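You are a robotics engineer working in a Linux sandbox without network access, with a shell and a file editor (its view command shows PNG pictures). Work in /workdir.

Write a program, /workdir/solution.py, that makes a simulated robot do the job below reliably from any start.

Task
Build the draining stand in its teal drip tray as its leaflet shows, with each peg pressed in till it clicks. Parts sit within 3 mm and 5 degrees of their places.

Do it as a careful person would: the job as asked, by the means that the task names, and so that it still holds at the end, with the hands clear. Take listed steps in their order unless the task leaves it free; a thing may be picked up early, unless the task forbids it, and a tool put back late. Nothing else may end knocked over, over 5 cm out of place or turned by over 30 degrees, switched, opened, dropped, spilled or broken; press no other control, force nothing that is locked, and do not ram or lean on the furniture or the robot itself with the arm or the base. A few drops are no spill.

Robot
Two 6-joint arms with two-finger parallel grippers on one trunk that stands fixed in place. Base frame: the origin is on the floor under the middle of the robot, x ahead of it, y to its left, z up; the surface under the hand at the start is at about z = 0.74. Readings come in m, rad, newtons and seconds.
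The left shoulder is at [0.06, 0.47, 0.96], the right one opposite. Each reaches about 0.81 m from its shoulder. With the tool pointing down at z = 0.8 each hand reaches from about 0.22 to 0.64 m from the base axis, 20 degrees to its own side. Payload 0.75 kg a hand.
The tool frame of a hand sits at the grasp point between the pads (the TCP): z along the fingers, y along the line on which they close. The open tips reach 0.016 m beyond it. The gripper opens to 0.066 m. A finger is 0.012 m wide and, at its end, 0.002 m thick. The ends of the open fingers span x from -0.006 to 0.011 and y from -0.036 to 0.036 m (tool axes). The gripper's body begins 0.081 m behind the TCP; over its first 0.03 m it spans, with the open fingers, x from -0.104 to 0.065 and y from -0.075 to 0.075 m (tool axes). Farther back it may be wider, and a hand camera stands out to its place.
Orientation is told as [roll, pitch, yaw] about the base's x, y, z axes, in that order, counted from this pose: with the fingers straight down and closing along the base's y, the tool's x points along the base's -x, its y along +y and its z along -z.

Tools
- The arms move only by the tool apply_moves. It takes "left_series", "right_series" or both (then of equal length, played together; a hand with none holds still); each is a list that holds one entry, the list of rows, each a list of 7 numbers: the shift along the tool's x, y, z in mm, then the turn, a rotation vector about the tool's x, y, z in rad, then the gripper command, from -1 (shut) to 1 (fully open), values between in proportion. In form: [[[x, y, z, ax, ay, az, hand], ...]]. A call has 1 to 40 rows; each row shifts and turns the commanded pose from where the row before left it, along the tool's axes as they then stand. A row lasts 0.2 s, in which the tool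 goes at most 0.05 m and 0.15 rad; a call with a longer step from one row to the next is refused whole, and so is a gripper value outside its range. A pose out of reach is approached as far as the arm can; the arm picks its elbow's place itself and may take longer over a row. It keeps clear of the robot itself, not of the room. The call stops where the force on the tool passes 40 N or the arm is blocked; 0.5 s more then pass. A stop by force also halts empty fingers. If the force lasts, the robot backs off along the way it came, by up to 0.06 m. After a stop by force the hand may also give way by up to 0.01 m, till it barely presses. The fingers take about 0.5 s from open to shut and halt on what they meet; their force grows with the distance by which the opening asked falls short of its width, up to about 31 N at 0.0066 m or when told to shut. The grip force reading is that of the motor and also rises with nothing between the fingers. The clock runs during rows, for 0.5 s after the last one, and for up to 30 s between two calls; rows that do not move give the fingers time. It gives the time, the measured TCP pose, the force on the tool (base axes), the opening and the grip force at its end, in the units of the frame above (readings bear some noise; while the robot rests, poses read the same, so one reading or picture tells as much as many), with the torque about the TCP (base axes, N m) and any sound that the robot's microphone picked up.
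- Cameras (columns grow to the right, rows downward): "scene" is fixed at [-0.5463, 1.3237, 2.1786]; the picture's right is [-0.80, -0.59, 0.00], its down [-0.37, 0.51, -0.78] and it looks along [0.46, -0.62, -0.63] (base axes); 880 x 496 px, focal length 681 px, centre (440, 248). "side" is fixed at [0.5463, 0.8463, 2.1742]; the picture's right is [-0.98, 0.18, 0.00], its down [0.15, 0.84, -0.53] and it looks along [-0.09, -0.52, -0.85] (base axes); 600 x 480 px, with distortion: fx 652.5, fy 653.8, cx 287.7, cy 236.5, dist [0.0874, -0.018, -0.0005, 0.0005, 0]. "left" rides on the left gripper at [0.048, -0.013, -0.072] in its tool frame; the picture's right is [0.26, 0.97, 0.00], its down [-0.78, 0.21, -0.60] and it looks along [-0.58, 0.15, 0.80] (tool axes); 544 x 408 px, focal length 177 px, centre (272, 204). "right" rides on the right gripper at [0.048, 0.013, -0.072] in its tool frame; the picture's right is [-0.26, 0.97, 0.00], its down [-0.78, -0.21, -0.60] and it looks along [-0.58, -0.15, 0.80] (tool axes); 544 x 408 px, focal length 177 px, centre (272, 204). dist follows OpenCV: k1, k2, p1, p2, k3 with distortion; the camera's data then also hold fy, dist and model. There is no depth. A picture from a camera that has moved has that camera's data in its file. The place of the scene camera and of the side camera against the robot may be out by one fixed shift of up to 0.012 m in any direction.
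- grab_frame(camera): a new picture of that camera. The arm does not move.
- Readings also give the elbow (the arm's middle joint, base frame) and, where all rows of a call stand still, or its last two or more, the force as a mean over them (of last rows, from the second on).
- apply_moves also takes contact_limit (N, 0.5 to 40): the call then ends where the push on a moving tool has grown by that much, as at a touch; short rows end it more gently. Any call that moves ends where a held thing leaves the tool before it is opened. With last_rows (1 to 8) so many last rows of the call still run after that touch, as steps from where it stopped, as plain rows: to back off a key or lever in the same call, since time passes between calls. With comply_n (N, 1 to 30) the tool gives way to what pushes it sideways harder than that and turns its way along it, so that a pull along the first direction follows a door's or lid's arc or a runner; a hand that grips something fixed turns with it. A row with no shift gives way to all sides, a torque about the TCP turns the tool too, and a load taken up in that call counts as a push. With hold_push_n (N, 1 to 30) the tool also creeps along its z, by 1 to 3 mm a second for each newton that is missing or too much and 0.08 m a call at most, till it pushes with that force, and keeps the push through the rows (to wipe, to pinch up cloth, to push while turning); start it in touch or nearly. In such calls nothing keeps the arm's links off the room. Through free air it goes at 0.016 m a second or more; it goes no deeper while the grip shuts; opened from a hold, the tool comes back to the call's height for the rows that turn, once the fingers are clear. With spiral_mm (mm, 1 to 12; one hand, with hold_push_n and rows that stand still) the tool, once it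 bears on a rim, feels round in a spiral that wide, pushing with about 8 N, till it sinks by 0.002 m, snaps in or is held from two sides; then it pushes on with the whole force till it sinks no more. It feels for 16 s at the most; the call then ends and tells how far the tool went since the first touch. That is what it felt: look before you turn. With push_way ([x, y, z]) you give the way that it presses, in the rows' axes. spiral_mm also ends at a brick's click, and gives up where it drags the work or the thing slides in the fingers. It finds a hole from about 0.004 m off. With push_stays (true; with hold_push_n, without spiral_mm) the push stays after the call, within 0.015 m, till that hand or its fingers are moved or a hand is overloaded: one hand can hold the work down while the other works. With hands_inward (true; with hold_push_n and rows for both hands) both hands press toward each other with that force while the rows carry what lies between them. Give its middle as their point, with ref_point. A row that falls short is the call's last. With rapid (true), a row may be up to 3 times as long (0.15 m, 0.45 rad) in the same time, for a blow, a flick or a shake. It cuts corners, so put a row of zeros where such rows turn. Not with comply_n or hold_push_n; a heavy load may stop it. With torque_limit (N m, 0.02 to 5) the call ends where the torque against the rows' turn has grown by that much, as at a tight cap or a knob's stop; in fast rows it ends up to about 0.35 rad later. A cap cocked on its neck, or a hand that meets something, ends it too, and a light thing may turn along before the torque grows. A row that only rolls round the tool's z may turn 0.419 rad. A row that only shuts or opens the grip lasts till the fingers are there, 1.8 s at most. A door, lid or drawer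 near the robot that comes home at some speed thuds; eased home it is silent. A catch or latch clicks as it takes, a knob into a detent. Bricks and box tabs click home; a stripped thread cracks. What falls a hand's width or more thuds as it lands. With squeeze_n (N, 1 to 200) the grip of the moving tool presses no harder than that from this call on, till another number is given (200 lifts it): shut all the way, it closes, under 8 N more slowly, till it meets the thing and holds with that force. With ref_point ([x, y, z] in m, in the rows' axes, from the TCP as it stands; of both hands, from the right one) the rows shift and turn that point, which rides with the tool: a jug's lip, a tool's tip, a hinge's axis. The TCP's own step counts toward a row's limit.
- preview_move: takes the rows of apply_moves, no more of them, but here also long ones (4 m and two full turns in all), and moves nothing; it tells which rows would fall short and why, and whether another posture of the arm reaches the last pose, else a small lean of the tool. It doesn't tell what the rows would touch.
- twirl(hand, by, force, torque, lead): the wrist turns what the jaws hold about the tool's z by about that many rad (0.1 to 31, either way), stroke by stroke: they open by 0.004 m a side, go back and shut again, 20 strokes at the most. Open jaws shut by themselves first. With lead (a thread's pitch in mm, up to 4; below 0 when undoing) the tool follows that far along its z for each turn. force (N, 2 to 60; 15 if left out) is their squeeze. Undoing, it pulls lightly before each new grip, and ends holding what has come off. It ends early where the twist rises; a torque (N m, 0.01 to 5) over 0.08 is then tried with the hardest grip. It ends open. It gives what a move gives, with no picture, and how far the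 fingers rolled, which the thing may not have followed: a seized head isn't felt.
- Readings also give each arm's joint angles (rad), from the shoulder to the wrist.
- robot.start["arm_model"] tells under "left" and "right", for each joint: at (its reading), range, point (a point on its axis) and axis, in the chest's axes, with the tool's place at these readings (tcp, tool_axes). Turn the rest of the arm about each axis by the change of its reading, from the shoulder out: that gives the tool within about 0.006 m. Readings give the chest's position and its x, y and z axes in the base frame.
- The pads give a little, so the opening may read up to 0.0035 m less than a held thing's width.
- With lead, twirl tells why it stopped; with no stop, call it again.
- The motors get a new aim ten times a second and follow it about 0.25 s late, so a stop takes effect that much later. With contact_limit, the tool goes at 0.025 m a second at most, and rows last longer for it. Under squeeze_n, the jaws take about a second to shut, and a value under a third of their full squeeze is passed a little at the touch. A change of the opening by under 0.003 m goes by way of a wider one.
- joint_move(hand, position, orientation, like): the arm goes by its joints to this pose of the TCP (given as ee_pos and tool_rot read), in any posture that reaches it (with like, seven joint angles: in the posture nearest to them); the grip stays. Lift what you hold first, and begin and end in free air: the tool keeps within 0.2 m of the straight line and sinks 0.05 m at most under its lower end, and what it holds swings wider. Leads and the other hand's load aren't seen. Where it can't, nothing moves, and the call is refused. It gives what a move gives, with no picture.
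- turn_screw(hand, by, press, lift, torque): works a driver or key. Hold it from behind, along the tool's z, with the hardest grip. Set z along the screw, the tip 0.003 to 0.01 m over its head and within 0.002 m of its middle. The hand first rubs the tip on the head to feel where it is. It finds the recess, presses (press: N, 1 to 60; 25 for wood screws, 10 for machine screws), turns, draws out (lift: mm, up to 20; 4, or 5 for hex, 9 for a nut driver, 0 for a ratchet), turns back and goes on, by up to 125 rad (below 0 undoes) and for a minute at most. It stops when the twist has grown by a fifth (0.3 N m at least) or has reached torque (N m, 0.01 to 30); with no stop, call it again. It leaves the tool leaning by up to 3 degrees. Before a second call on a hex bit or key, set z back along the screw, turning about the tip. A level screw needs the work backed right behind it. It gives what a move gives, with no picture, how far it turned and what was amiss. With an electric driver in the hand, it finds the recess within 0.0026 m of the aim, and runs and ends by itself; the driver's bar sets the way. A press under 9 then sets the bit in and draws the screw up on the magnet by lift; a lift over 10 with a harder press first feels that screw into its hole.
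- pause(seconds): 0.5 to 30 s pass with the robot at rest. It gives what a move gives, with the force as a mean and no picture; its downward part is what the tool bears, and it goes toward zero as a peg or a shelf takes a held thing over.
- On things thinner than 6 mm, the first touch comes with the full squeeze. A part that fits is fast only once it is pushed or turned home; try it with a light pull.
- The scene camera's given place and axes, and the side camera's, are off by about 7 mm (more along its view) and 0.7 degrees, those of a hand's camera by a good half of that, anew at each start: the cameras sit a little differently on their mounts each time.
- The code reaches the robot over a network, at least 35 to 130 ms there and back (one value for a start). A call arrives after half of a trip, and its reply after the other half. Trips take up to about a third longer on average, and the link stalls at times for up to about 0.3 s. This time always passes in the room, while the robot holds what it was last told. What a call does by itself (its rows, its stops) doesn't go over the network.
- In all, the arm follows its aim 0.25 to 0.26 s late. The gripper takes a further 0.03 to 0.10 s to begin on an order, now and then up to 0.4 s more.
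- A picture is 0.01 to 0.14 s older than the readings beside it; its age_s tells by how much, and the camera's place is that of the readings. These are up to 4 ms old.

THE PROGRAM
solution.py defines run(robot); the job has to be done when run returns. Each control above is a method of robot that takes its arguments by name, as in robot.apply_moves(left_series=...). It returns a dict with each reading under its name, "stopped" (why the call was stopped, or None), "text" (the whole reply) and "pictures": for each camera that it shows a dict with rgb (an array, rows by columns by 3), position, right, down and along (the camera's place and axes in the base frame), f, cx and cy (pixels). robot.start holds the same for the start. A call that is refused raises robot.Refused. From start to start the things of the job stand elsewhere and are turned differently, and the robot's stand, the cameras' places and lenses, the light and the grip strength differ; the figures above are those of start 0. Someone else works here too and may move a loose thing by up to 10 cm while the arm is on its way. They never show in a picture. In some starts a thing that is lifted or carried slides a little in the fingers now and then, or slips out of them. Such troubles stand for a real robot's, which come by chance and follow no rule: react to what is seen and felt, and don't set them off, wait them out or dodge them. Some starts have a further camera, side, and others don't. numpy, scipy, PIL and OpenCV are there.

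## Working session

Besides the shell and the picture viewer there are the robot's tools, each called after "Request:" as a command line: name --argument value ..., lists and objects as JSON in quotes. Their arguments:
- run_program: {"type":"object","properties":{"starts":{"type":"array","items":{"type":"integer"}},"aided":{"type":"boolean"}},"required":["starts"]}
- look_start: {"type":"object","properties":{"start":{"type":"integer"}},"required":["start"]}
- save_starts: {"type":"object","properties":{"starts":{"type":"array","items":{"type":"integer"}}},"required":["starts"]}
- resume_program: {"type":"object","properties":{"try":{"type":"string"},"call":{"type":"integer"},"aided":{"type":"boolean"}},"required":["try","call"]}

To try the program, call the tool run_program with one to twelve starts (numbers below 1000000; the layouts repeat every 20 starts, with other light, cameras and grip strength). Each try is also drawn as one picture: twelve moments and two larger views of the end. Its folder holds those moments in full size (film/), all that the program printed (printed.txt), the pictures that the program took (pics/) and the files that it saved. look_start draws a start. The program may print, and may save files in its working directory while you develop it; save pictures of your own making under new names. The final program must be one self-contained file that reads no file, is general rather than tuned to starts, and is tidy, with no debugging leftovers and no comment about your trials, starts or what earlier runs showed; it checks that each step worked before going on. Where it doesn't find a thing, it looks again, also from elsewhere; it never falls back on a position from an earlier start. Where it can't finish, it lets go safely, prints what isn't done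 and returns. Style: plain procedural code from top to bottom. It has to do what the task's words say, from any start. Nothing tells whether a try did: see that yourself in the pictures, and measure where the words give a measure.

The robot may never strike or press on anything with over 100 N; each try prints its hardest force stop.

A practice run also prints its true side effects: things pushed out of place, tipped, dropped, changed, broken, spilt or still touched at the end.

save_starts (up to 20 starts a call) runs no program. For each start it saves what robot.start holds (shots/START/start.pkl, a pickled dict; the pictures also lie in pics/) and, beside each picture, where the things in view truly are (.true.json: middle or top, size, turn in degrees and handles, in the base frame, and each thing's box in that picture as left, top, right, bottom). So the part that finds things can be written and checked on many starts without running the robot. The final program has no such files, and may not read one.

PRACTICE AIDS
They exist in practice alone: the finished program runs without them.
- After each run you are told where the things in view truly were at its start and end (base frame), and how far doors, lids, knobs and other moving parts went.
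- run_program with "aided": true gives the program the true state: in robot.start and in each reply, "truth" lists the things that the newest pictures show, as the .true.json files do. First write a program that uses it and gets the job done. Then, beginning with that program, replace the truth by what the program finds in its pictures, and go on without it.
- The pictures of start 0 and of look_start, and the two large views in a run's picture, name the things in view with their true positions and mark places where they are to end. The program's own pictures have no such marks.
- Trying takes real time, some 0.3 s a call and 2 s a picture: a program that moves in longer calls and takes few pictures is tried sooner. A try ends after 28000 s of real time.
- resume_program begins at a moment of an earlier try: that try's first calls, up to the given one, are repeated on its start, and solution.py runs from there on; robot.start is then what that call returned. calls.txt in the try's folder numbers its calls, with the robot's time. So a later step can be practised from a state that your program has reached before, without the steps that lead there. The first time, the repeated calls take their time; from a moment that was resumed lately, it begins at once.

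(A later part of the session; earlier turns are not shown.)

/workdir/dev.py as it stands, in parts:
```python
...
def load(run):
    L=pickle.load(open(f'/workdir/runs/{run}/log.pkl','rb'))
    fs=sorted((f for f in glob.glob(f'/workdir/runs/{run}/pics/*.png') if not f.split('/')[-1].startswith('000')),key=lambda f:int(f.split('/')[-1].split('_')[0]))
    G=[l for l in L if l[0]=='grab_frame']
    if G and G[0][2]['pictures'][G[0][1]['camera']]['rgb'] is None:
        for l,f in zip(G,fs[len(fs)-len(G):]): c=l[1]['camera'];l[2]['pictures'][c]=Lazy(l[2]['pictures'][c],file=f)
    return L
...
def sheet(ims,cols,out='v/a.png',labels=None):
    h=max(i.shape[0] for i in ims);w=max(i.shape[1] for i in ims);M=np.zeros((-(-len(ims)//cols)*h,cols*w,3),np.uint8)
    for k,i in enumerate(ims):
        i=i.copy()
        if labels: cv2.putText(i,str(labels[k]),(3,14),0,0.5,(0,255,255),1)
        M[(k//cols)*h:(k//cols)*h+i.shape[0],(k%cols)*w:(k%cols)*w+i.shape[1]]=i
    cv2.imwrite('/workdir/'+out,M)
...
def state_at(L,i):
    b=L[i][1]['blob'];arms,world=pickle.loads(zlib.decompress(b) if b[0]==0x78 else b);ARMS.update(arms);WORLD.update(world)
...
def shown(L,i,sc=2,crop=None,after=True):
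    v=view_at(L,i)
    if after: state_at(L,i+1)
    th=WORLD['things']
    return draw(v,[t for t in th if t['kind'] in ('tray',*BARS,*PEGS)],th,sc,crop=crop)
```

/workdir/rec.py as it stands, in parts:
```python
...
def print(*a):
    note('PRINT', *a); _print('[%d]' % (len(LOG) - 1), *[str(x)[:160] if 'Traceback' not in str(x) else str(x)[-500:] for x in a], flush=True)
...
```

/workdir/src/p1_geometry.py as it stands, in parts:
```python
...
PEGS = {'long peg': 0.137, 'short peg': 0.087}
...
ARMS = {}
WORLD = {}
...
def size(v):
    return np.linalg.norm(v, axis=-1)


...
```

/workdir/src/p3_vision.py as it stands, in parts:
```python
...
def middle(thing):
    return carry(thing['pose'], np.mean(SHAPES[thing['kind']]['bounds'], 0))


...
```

Request:
run_program --starts '[0]' --aided true

```text
start 0: the program ran to its end; ended at 3128 s after 1302 calls; force stops 0; side effects: none; picture: runs/041_start0/film.png
truly, at the start (base frame, m): drip tray middle [0.436, -0.051, 0.747], turned -86.0 degrees; cross bearer middle [0.56, 0.228, 0.762], turned -18.0 degrees; cross bearer middle [0.534, 0.152, 0.762], turned 177.0 degrees; plate rail middle [0.46, 0.355, 0.761], turned 0.0 degrees; plate rail middle [0.516, 0.453, 0.753], turned 7.0 degrees; cup rail middle [0.46, 0.305, 0.761], turned 0.0 degrees; short peg middle [0.358, -0.33, 0.793], turned -97.0 degrees; short peg middle [0.352, -0.375, 0.793], turned -97.0 degrees; short peg middle [0.405, -0.335, 0.793], turned -97.0 degrees; short peg middle [0.4, -0.381, 0.793], turned -97.0 degrees; short peg middle [0.453, -0.341, 0.793], turned -97.0 degrees; short peg middle [0.448, -0.386, 0.793], turned -97.0 degrees; short peg middle [0.501, -0.346, 0.793], turned -97.0 degrees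; short peg middle [0.495, -0.392, 0.793], turned -97.0 degrees; long peg middle [0.548, -0.352, 0.818], turned -97.0 degrees; long peg middle [0.543, -0.398, 0.818], turned -97.0 degrees
truly, at the end (base frame, m): drip tray middle [0.436, -0.052, 0.747], turned -86.0 degrees; cross bearer middle [0.427, 0.052, 0.759], turned 4.0 degrees; cross bearer middle [0.444, -0.157, 0.759], turned 4.0 degrees; plate rail middle [0.374, -0.057, 0.77], turned 95.0 degrees; plate rail middle [0.396, -0.005, 0.779], turned -82.0 degrees; cup rail middle [0.498, -0.048, 0.77], turned -85.0 degrees; short peg middle [0.388, 0.051, 0.833], turned 168.0 degrees; short peg middle [0.394, 0.009, 0.827], turned 7.0 degrees; short peg middle [0.4, -0.034, 0.819], turned -102.0 degrees; short peg middle [0.406, -0.078, 0.812], turned -84.0 degrees; short peg middle [0.378, -0.123, 0.815], turned 15.0 degrees; short peg middle [0.357, -0.015, 0.751], turned 5.0 degrees; short peg middle [0.501, -0.346, 0.793], turned -97.0 degrees; short peg middle [0.495, -0.392, 0.793], turned -97.0 degrees; long peg middle [0.492, 0.0, 0.841], turned -6.0 degrees; long peg middle [0.502, -0.098, 0.84], turned -9.0 degrees
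each, approached as far as the arm can
[1277] REPLY ['left hand out of reach, approached as far as the arm can: row 7 (row 7: the arm would meet the other arm; short by 0.002 m and 0.07 rad)']
[1277] Setback: the left arm was stopped: left hand out of reach, approached as far as the arm can
[1279] REPLY ['right hand out of reach, approached as far as the arm can: row 1 (row 1: the arm would meet the other arm; short by 0.026 m and 0.052 rad)']
[1279] Setback: the right arm was stopped: right hand out of reach, approached as far as the arm can
[1281] REPLY ['right hand out of reach, approached as far as the arm can: row 1 (row 1: the arm would meet the other arm; short by 0.018 m and 0.035 rad)']
[1281] Setback: the right arm was stopped: right hand out of reach, approached as far as the arm can
[1283] REPLY ['left hand out of reach, approached as far as the arm can: row 4 (row 4: the arm would meet the other arm; short by 0.001 m and 0.105 rad)']
[1283] Setback: the left arm was stopped: left hand out of reach, approached as far as the arm can
[1285] REPLY ['right hand out of reach, approached as far as the arm can: row 1 (row 1: the arm would meet the other arm; short by 0.007 m and 0.017 rad)']
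[1285] Setback: the right arm was stopped: right hand out of reach, approached as far as the arm can
[1287] REPLY ['right hand out of reach, approached as far as the arm can: row 1 (row 1: the arm would meet the other arm; short by 0.019 m and 0.052 rad)']
[1287] Setback: the right arm was stopped: right hand out of reach, approached as far as the arm can
[1289] REPLY ['left hand out of reach, approached as far as the arm can: row 3 (row 3: the arm would meet the other arm; short by 0.004 m and 0.07 rad)']
[1289] Setback: the left arm was stopped: left hand out of reach, approached as far as the arm can
[1291] REPLY ['right hand out of reach, approached as far as the arm can: row 1 (row 1: the arm would meet the other arm; short by 0.011 m and 0.017 rad)']
[1291] Setback: the right arm was stopped: right hand out of reach, approached as far as the arm can
[1293] REPLY ['right hand out of reach, approached as far as the arm can: row 1 (row 1: the arm would meet the other arm; short by 0.017 m and 0.035 rad)']
[1293] Setback: the right arm was stopped: right hand out of reach, approached as far as the arm can
[1293] Setback: the short peg cannot be brought to its place
[1300] Not done: short peg, short peg, short peg
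[1303] cpu 428 wall 5366 calls 1304 pictures 368
```

```bash
cd /workdir; for d in runs/010_* runs/008_*; do echo $d $(stat -c %y $d/solution.py | cut -c12-19) $(stat -c %y $d/log.pkl | cut -c12-19) $(stat -c %y $(ls $d/pics/*.png | head -1) | cut -c12-19) $(tail -1 $d/calls.txt) $(tail -1 $d/printed.txt); done; grep -E "PLAN|BRING|HEIGHT|SEATED|PEG|PRESSED|PRINT|FOUND" runs/041_start0/notes.txt | cut -c1-150 | sed -n 16,110p
```

```text
runs/010_start24 18:57:30 19:01:32 00:00:00 84 177.0 s grab_frame cpu 12 calls 85 pictures 40
runs/010_start29 18:57:54 19:01:52 00:00:00 84 176.4 s grab_frame cpu 13 calls 85 pictures 40
runs/010_start31 18:57:30 19:01:40 00:00:00 85 180.8 s grab_frame cpu 13 calls 86 pictures 40
runs/010_start32 18:57:29 19:01:33 00:00:00 85 172.9 s grab_frame cpu 13 calls 86 pictures 40
runs/010_start33 18:57:57 19:01:51 00:00:00 84 174.5 s grab_frame cpu 13 calls 85 pictures 40
runs/010_start34 18:57:56 19:01:52 00:00:00 85 177.9 s grab_frame cpu 13 calls 86 pictures 40
runs/010_start35 18:57:28 19:01:26 00:00:00 84 176.0 s grab_frame cpu 13 calls 85 pictures 40
runs/008_start0 18:47:09 18:51:01 00:00:00 104 219.5 s apply_moves cpu 14 calls 105 pictures 40
runs/008_start1 18:47:09 18:51:00 00:00:00 107 214.7 s apply_moves cpu 14 calls 108 pictures 40
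runs/008_start2 18:47:09 18:50:48 00:00:00 104 205.2 s apply_moves cpu 14 calls 105 pictures 40
[90] PLAN bearer None left cost 1.04 handovers 0
[100] BRING 0 left cost 0.78 direct
[112] HEIGHT [ 1.2 -0.2 -0.3 20.6 -1.   4.6] F 4.92 click False
[116] SEATED 0 3.63 [ 1.3  0.9  2.2 16.2 -9.8 -2.1]
[116] PLAN bearer None left cost 2.99 handovers 1
[126] BRING 1 left cost 1.99 handover
[141] BRING 1 right cost 1.2 direct
[154] HEIGHT [-0.2  0.4 -0.   1.  -7.1 -1.9] F 7.77 click False
[158] SEATED 1 0.98 [ 0.7  0.2 -0.2 -0.5 -3.6  3.1]
[158] PLAN plate rail None left cost 0.9 handovers 0
[169] BRING 2 left cost 0.27 direct
[185] HEIGHT [ -0.8  -1.   -0.7 -12.9   2.2 -12.2] F 5.63 click False
[189] SEATED 2 1.53 [ -1.   -0.7   0.1 -11.7   2.3   1.5]
[189] PLAN plate rail None left cost 2.04 handovers 0
[200] BRING 3 left cost 0.86 direct
[216] HEIGHT [-1.7 -0.   0.4 -7.3  6.  -6. ] F 5.44 click False
[220] SEATED 3 1.6 [-1.4 -0.1  0.1 -2.6  2.   3.7]
[220] PLAN cup rail None left cost 2.59 handovers 1
[231] BRING 4 left cost 2.22 handover
[247] BRING 4 right cost 0.23 direct
[260] HEIGHT [ 0.2  0.5  1.4  4.   6.5 -8.1] F 4.93 click False
[264] SEATED 4 1.3 [-0.  -0.3 -0.2 -0.6 -2.6  6.7]
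[264] PLAN long peg 8 right cost 0.32 handovers 0
[275] BRING 6 right cost 0.14 direct
[291] HEIGHT [ 1.2 -0.9 -2.6  8.   4.3  0.2] F 8.7 click False
[295] PEG 8 slot 6 height -2.63 click False
[297] BRING 5 right cost 0.75 direct
[311] HEIGHT [ -0.3  -0.7   1.4 -12.  -14.2   3.2] F 8.55 click False
[313] PEG 8 slot 5 height 1.38 click True
[316] PLAN long peg 9 right cost 0.27 handovers 0
[327] BRING 6 right cost 0.15 direct
[339] HEIGHT [ -0.4  -0.1   3.  -12.2  -2.7   3.4] F 5.58 click False
[341] PEG 9 slot 6 height 3.02 click False
[355] PRESSED 9 slot 6 height 4.23 click True
[356] PLAN short peg 0 right cost 0.18 handovers 0
[367] BRING 10 right cost 0.06 direct
[379] HEIGHT [-0.3  1.5  5.3 -6.1 -3.  -3.1] F 7.26 click False
[383] PEG 0 slot 10 height 5.27 click True
[386] PLAN short peg 1 right cost 0.37 handovers 0
[396] BRING 9 right cost 0.2 direct
[408] HEIGHT [-0.6  3.4  9.1 18.8 -9.9 -5.8] F 8.55 click False
[417] HEIGHT [  2.    1.3   7.1 -62.3 -63.5   2.6] F 8.14 click False
[419] PEG 1 slot 9 height 7.08 click False
[425] PRINT Setback: the short peg is not where it was
[447] FOUND short peg [396.2 -80.9 791.2] met 0.79 up [-10.   -0.    0.6]
[447] PLAN short peg 1 right cost 1.99 handovers 0
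[460] BRING 9 right cost 0.32 direct
[474] HEIGHT [ 0.8  1.2 -1.3 25.  25.3  8.7] F 11.64 click True
[475] PEG 1 slot 9 height -1.35 click True
[478] PLAN short peg 2 right cost 0.43 handovers 0
[489] BRING 8 right cost 0.31 direct
[501] HEIGHT [-2.3  3.5  9.3 35.4 29.  -5.1] F 8.4 click False
[512] HEIGHT [ -0.   -0.9   2.8 -21.7  -1.9  -6.1] F 5.84 click False
[514] PEG 2 slot 8 height 2.84 click False
[530] PRESSED 2 slot 8 height -6.49 click False
[531] PLAN short peg 2 right cost 0.5 handovers 0
[534] PRINT Setback: the short peg is not where it was
[556] PRINT Setback: the short peg is not found
[597] PRINT Setback: the short peg is not found
[619] PRINT Setback: the short peg is not found
[641] FOUND short peg [ 456.  -385.7  781.2] met 0.88 up [-10.   -0.1  -1. ]
[641] PLAN short peg 3 right cost 0.98 handovers 0
[652] BRING 7 right cost 0.68 direct
[664] HEIGHT [-0.3 -1.4  2.4 -7.3 12.4 -5.4] F 6.91 click False
[668] PEG 3 slot 7 height 2.41 click False
[682] PRESSED 3 slot 7 height 4.53 click True
[683] PLAN short peg 2 right cost 2.47 handovers 0
[688] PRINT Setback: the short peg is not where it was
[705] FOUND short peg [431.8 -42.5 815. ] met 0.75 up [ 0.   0.1 10. ]
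[705] PLAN short peg 2 right cost 0.65 handovers 0
[717] BRING 13 right cost 0.1 direct
[726] HEIGHT [-5.6  0.5 30.1  7.4 46.4 -2.7] F 14.49 click True
[727] PEG 2 slot 13 height 30.13 click True
[730] PLAN short peg 4 right cost 0.24 handovers 0
[740] BRING 11 right cost 0.12 direct
[752] HEIGHT [-0.6  1.8  6.6 38.9 27.3 -3.9] F 8.64 click False
[756] PEG 4 slot 11 height 6.64 click False
[775] PRESSED 4 slot 11 height 0.84 click False
[776] PLAN short peg 4 left cost 0.25 handovers 0
[787] BRING 11 left cost 0.08 direct
[802] HEIGHT [ -0.1  -0.2  -0.6   7.9 -16.9  -6. ] F 7.86 click False
[806] PEG 4 slot 11 height -0.61 click False
[808] BRING 12 left cost 0.23 direct
[822] HEIGHT [ 0.2  0.3 -0.4 -0.8 22.9 -2.6] F 7.18 click False
[826] PEG 4 slot 12 height -0.4 click False
[828] BRING 14 left cost inf direct
[828] BRING 14 left cost 4.31 handover
[842] BRING 14 right cost 2.68 handover
[857] BRING 14 left cost 0.6 direct
[871] HEIGHT [ 3.1  1.6 -0.9 13.2  9.  -8.7] F 9.23 click True
[872] PEG 4 slot 14 height -0.88 click True
[875] PLAN short peg 5 right cost 0.22 handovers 0
[886] BRING 12 right cost 0.13 direct
[898] HEIGHT [ 2.1 -1.1  9.1 22.6 22.6  3.7] F 6.99 click False
[911] HEIGHT [-0.2  0.5 -6.9 15.1 11.7  4. ] F 5.95 click False
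```

View /workdir/runs/041_start0/film.png

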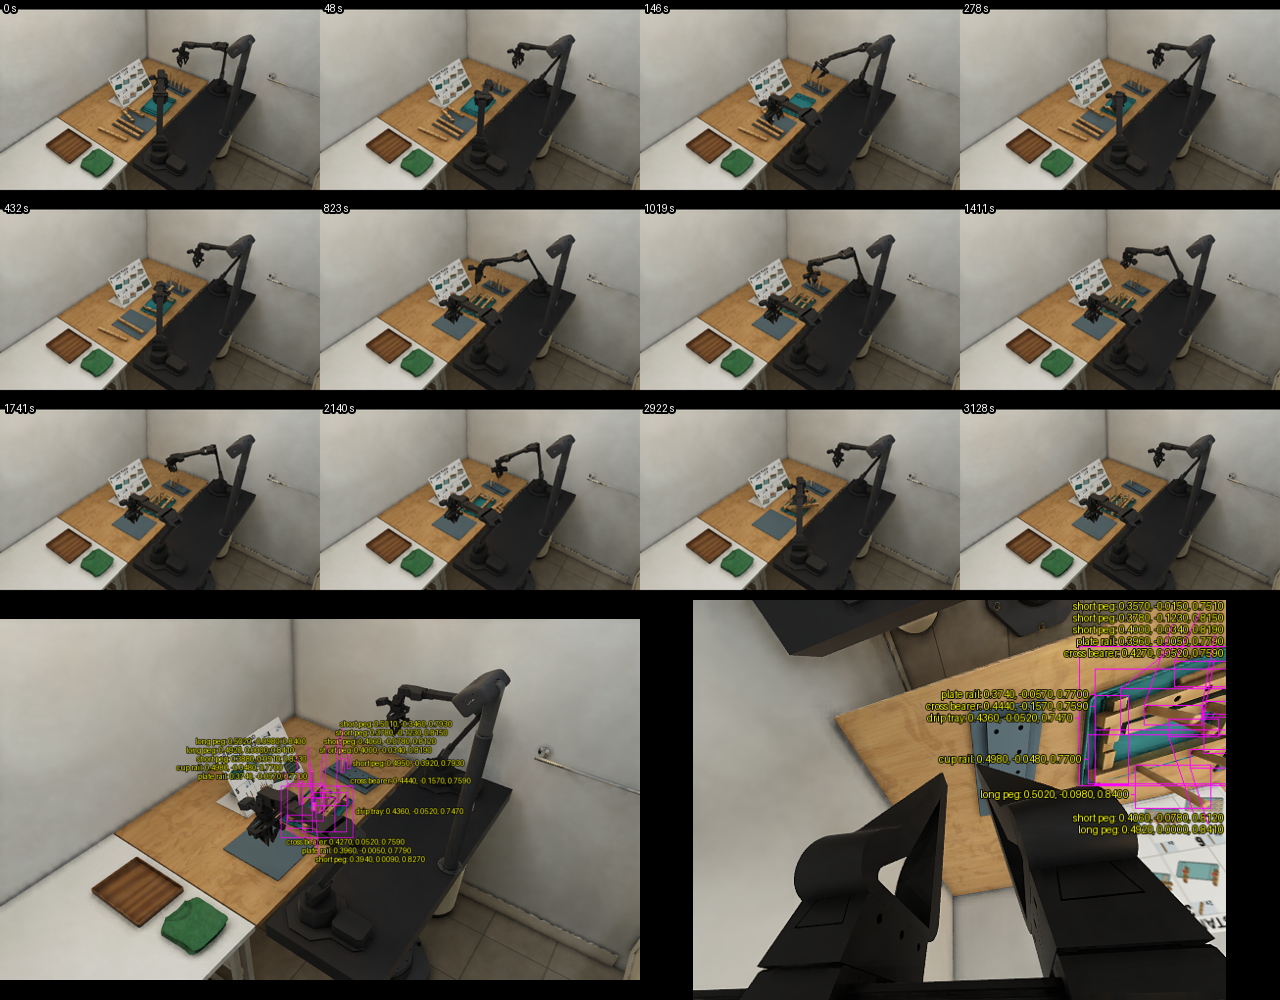

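```bash
cd /workdir && cat > t35.py <<'EOF'
from dev import *
# t35.py RUN a b : model against truth at each picture with a load
L=load(sys.argv[1]);a,b=int(sys.argv[2]),int(sys.argv[3])
N={}
for l in open(f'runs/{sys.argv[1]}/notes.txt'):
    if l[0]=='[': N.setdefault(int(l[1:l.index(']')]),[]).append(l[l.index(']')+2:].strip())
for i in range(a,min(b,len(L)-1)):
    n,k,r=L[i]
    if n!='grab_frame' or 'truth' not in r: continue
    state_at(L,i+1);arm=ARMS.get(k['camera'])
    if not arm or not arm['load']: continue
    ld=arm['load'];T=[t for t in r['truth'] if ld['kind'] in t['name']]
    if not T: continue
    t=min(T,key=lambda t:size(t['centre']-middle(ld)))
    tr=[t for t in r['truth'] if 'tray' in t['name']]
    g=(middle(WORLD['tray'])-tr[0]['centre'])*1000*(1,1,0) if tr else 0
    home=0.7705+PEGS[ld['kind']]/2 if ld['kind'] in PEGS else 0
    ln=[x for x in N.get(i,[]) if x.startswith('load')];hn=[x for x in N.get(i,[]) if x.startswith('HEIGHT')];sn=[x for x in N.get(i,[]) if x.startswith('stand')]
    print(i,arm['hand'][0],ld['kind'][:5],'lean %3.0f'%np.degrees(np.arcsin(arm['hold'][0,2])),'err',np.round((middle(ld)-t['centre'])*1000-g,1),'tilt %.0f/%d'%(np.degrees(np.arccos(ld['pose'][2,2])),t['tilt']),'trueH %.1f'%((t['centre'][2]-home)*1000),'|',ln[0][5:16] if ln else '','|',sn[0].split('[')[1].split()[2] if sn else '',hn[0][7:24] if hn else '')
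EOF
python3 t35.py 041_start0 264 530
```

```text
275 r long  lean -21 err [-1.8 -1.2 -1.3] tilt 1/0 trueH 29.0 | 0 0.93 52 [ |  
278 r long  lean -21 err [ 0.6  0.5 -1.9] tilt 0/1 trueH 53.0 | 0 1.0 49 [  | 0.7 
280 r long  lean -22 err [ 0.6  0.3 -2.3] tilt 2/0 trueH 22.0 | 0 0.94 47 [ | 0.5 
291 r long  lean -22 err [ 0.8 -0.1 -1.4] tilt 1/0 trueH 0.0 | 0 0.93 43 [ | 0.5 [ 1.2 -0.9 -2.6  
297 r long  lean -23 err [-0.5 -0.9 -2.5] tilt 2/2 trueH 52.0 | 0 0.94 49 [ |  
299 r long  lean -22 err [ 2.7  0.8 -2.1] tilt 2/4 trueH 54.0 | 0 0.98 51 [ | 0.5 
301 r long  lean -21 err [ 2.1  0.8 -2.1] tilt 0/1 trueH 23.0 | 0 1.0 46 [  | 0.9 
311 r long  lean -21 err [ 2.4  0.8 -2.3] tilt 1/3 trueH 5.0 | 0 0.94 49 [ | 0.4 [ -0.3  -0.7   1.
327 r long  lean -20 err [-1.1 -2.6 -0.4] tilt 1/1 trueH 29.0 | 0 0.91 50 [ |  
329 r long  lean -20 err [ 1.   0.2 -0.7] tilt 0/1 trueH 52.0 | 0 0.96 46 [ | 0.8 
331 r long  lean -21 err [ 0.6  0.3 -1.4] tilt 2/1 trueH 22.0 | 0 0.91 47 [ | 0.9 
339 r long  lean -19 err [ 0.7  0.5 -1.3] tilt 1/3 trueH 6.0 | 1 0.92 50 [ | 1. [ -0.4  -0.1   3.
367 r short lean -19 err [-3.4  0.5  0.6] tilt 1/0 trueH 29.0 | 0 0.92 33 [ |  
369 r short lean -18 err [-2.  -0.3  0.3] tilt 1/1 trueH 51.0 | 1 0.89 29 [ | 0.9 
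371 r short lean -18 err [-2.4 -0.1  0.7] tilt 0/2 trueH 21.0 | 0 0.99 28 [ | 1. 
379 r short lean -17 err [-2.1  0.1  0.5] tilt 0/1 trueH 6.0 | 0 1.0 30 [  | 0.5 [-0.3  1.5  5.3 -
396 r short lean -21 err [-2.  -0.3 -1.1] tilt 1/0 trueH 29.0 | 1 0.84 31 [ |  
400 r short lean -21 err [-3.1 -0.5  0.9] tilt 0/1 trueH 49.0 | 1 0.94 28 [ | 0.7 
402 r short lean -21 err [-1.8 -0.3 -0. ] tilt 0/1 trueH 22.0 | 0 0.9 29 [  | 0.4 
408 r short lean -21 err [-2.9  0.  -1.5] tilt 1/5 trueH 12.0 | 0 0.97 29 [ | 0.5 [-0.6  3.4  9.1 1
411 r short lean -20 err [-1.7 -0.1 -1.4] tilt 1/6 trueH 17.0 | 0 0.95 29 [ | 0.5 
417 r short lean -15 err [-1.   0.  -2.7] tilt 5/12 trueH 11.0 | 1 0.75 28 [ | 0.4 [  2.    1.3   7.
459 r short lean -46 err [0.1 0.4 0.8] tilt 87/87 trueH 24.0 | 0 0.85 39 [ |  
460 r short lean -46 err [0.1 0.5 0.8] tilt 87/87 trueH 24.0 | 0 0.85 39 [ |  
463 r short lean -46 err [ 0.5 -0.2  0.2] tilt 0/1 trueH 50.0 | 0 0.93 32 [ | 0.3 
465 r short lean -46 err [0.7 0.  0.2] tilt 1/0 trueH 21.0 | 0 0.97 32 [ | 1.5 
474 r short lean -46 err [ 0.5 -0.9  0.7] tilt 2/1 trueH 0.0 | 0 1.0 21 [  | 0.7 [ 0.8  1.2 -1.3 2
489 r short lean -20 err [-2.5  0.1  0.3] tilt 0/0 trueH 31.0 | 0 0.95 29 [ |  
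492 r short lean -19 err [-0.7 -0.2 -0.2] tilt 0/1 trueH 51.0 | 0 0.87 23 [ | 1.3 
494 r short lean -19 err [ 0.1  2.4 -0.7] tilt 0/1 trueH 24.0 | 1 1.0 20 [  | 1.2 
501 r short lean -20 err [-0.6 -0.6 -0.8] tilt 3/1 trueH 12.0 | 0 1.0 16 [- | 1. [-2.3  3.5  9.3 3
504 r short lean -20 err [ 0.1  0.4 -1. ] tilt 1/2 trueH 24.0 | 0 0.89 19 [ | 1. 
512 r short lean -18 err [ 0.   1.5 -1.2] tilt 1/3 trueH 6.0 | 0 0.94 16 [ | 0.9 [ -0.   -0.9   2.
```

```bash
cd /workdir && grep -E "^\[(51[2-9]|52[0-9]|53[0-4]|76[0-9]|77[0-5]|35[0-5])\]" runs/041_start0/notes.txt | cut -c1-140; python3 - <<'EOF'
from dev import *
L=load('041_start0')
for i in range(515,560):
    n,k,r=L[i]
    if n=='grab_frame' and i<540: print(i,[(t['centre'],t['tilt']) for t in r['truth'] if 'short' in t['name'] and t['centre'][1]>-0.2])
cs=[i for i in range(513,536) if L[i][0]=='grab_frame']+[408,417,501,512]
sheet([shown(L,c,3,(170,60,400,290)) for c in cs],3,labels=cs)
EOF
```

```text
[352]   press 8 [0. 0. 0.] F 4.46 False
[353]   press 11 [-2.5 -2.1 -0.9] F 8.2 False
[354] REPLY ['heard: snap']
[354]   press 14 [-3.  -2.3 -3.8] F 10.67 True
[355] PRESSED 9 slot 6 height 4.23 click True
[512] load 0 0.94 16 [  1.1  -1.9  -0.3 -19.8 -11.7   0.1]
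[512] stand 0.79 265 [-0.1  0.2  0.9 -2.8  0.2  0.5]
[512] supports [ 0.2 -1.4 -0. ]
[512] HEIGHT [ -0.   -0.9   2.8 -21.7  -1.9  -6.1] F 5.84 click False
[512]   press 10 [0. 0. 0.] F 5.84 False
[513]   press 13 [ 1.5 -6.5 -2. ] F 9.77 False
[514] PEG 2 slot 8 height 2.84 click False
[520] stand 0.87 497 [-0.  -0.4  1.1  0.   1.3  0.1]
[520] supports [ 0.1 -1.6  0. ]
[520] part 0.56 36 [ 1.7  2.   0.8 -8.5 12.4  0. ]
[528]   press 8 [0. 0. 0.] F 1.46 False
[529]   press 11 [-4.  -4.2 -9.7] F 2.42 False
[530] PRESSED 2 slot 8 height -6.49 click False
[531] PLAN short peg 2 right cost 0.5 handovers 0
[534] part 0.29 38 [ 2.3  0.2 -0.6 -5.6  2.7 -0. ]
[534] PRINT Setback: the short peg is not where it was
[762] stand 0.55 342 [ 0.2 -0.3  0.8  2.3  0.2 -2.2]
[762] supports [ 0.5 -1.  -0.1]
[762] part 0.92 38 [ 1.4  1.2 -3.3  3.4  0.7  0. ]
[769]   press 8 [0. 0. 0.] F 6.61 False
[770]   press 11 [-0.9 -1.6 -0.5] F 9.23 False
[771]   press 14 [-1.5 -2.1 -0.6] F 11.49 False
[772]   press 17 [-1.1 -2.6 -0.5] F 15.53 False
[773]   press 20 [-2.8 -3.4 -0.6] F 17.65 False
[775] PRESSED 4 slot 11 height 0.84 click False
520 [([0.44, -0.119, 0.815], 1), ([0.437, -0.075, 0.815], 0), ([0.433, -0.034, 0.82], 4)]
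534 [([0.44, -0.119, 0.815], 1), ([0.437, -0.075, 0.815], 0), ([0.431, -0.036, 0.82], 8)]
539 [([0.44, -0.119, 0.815], 1), ([0.437, -0.075, 0.815], 0), ([0.431, -0.036, 0.82], 8)]
```

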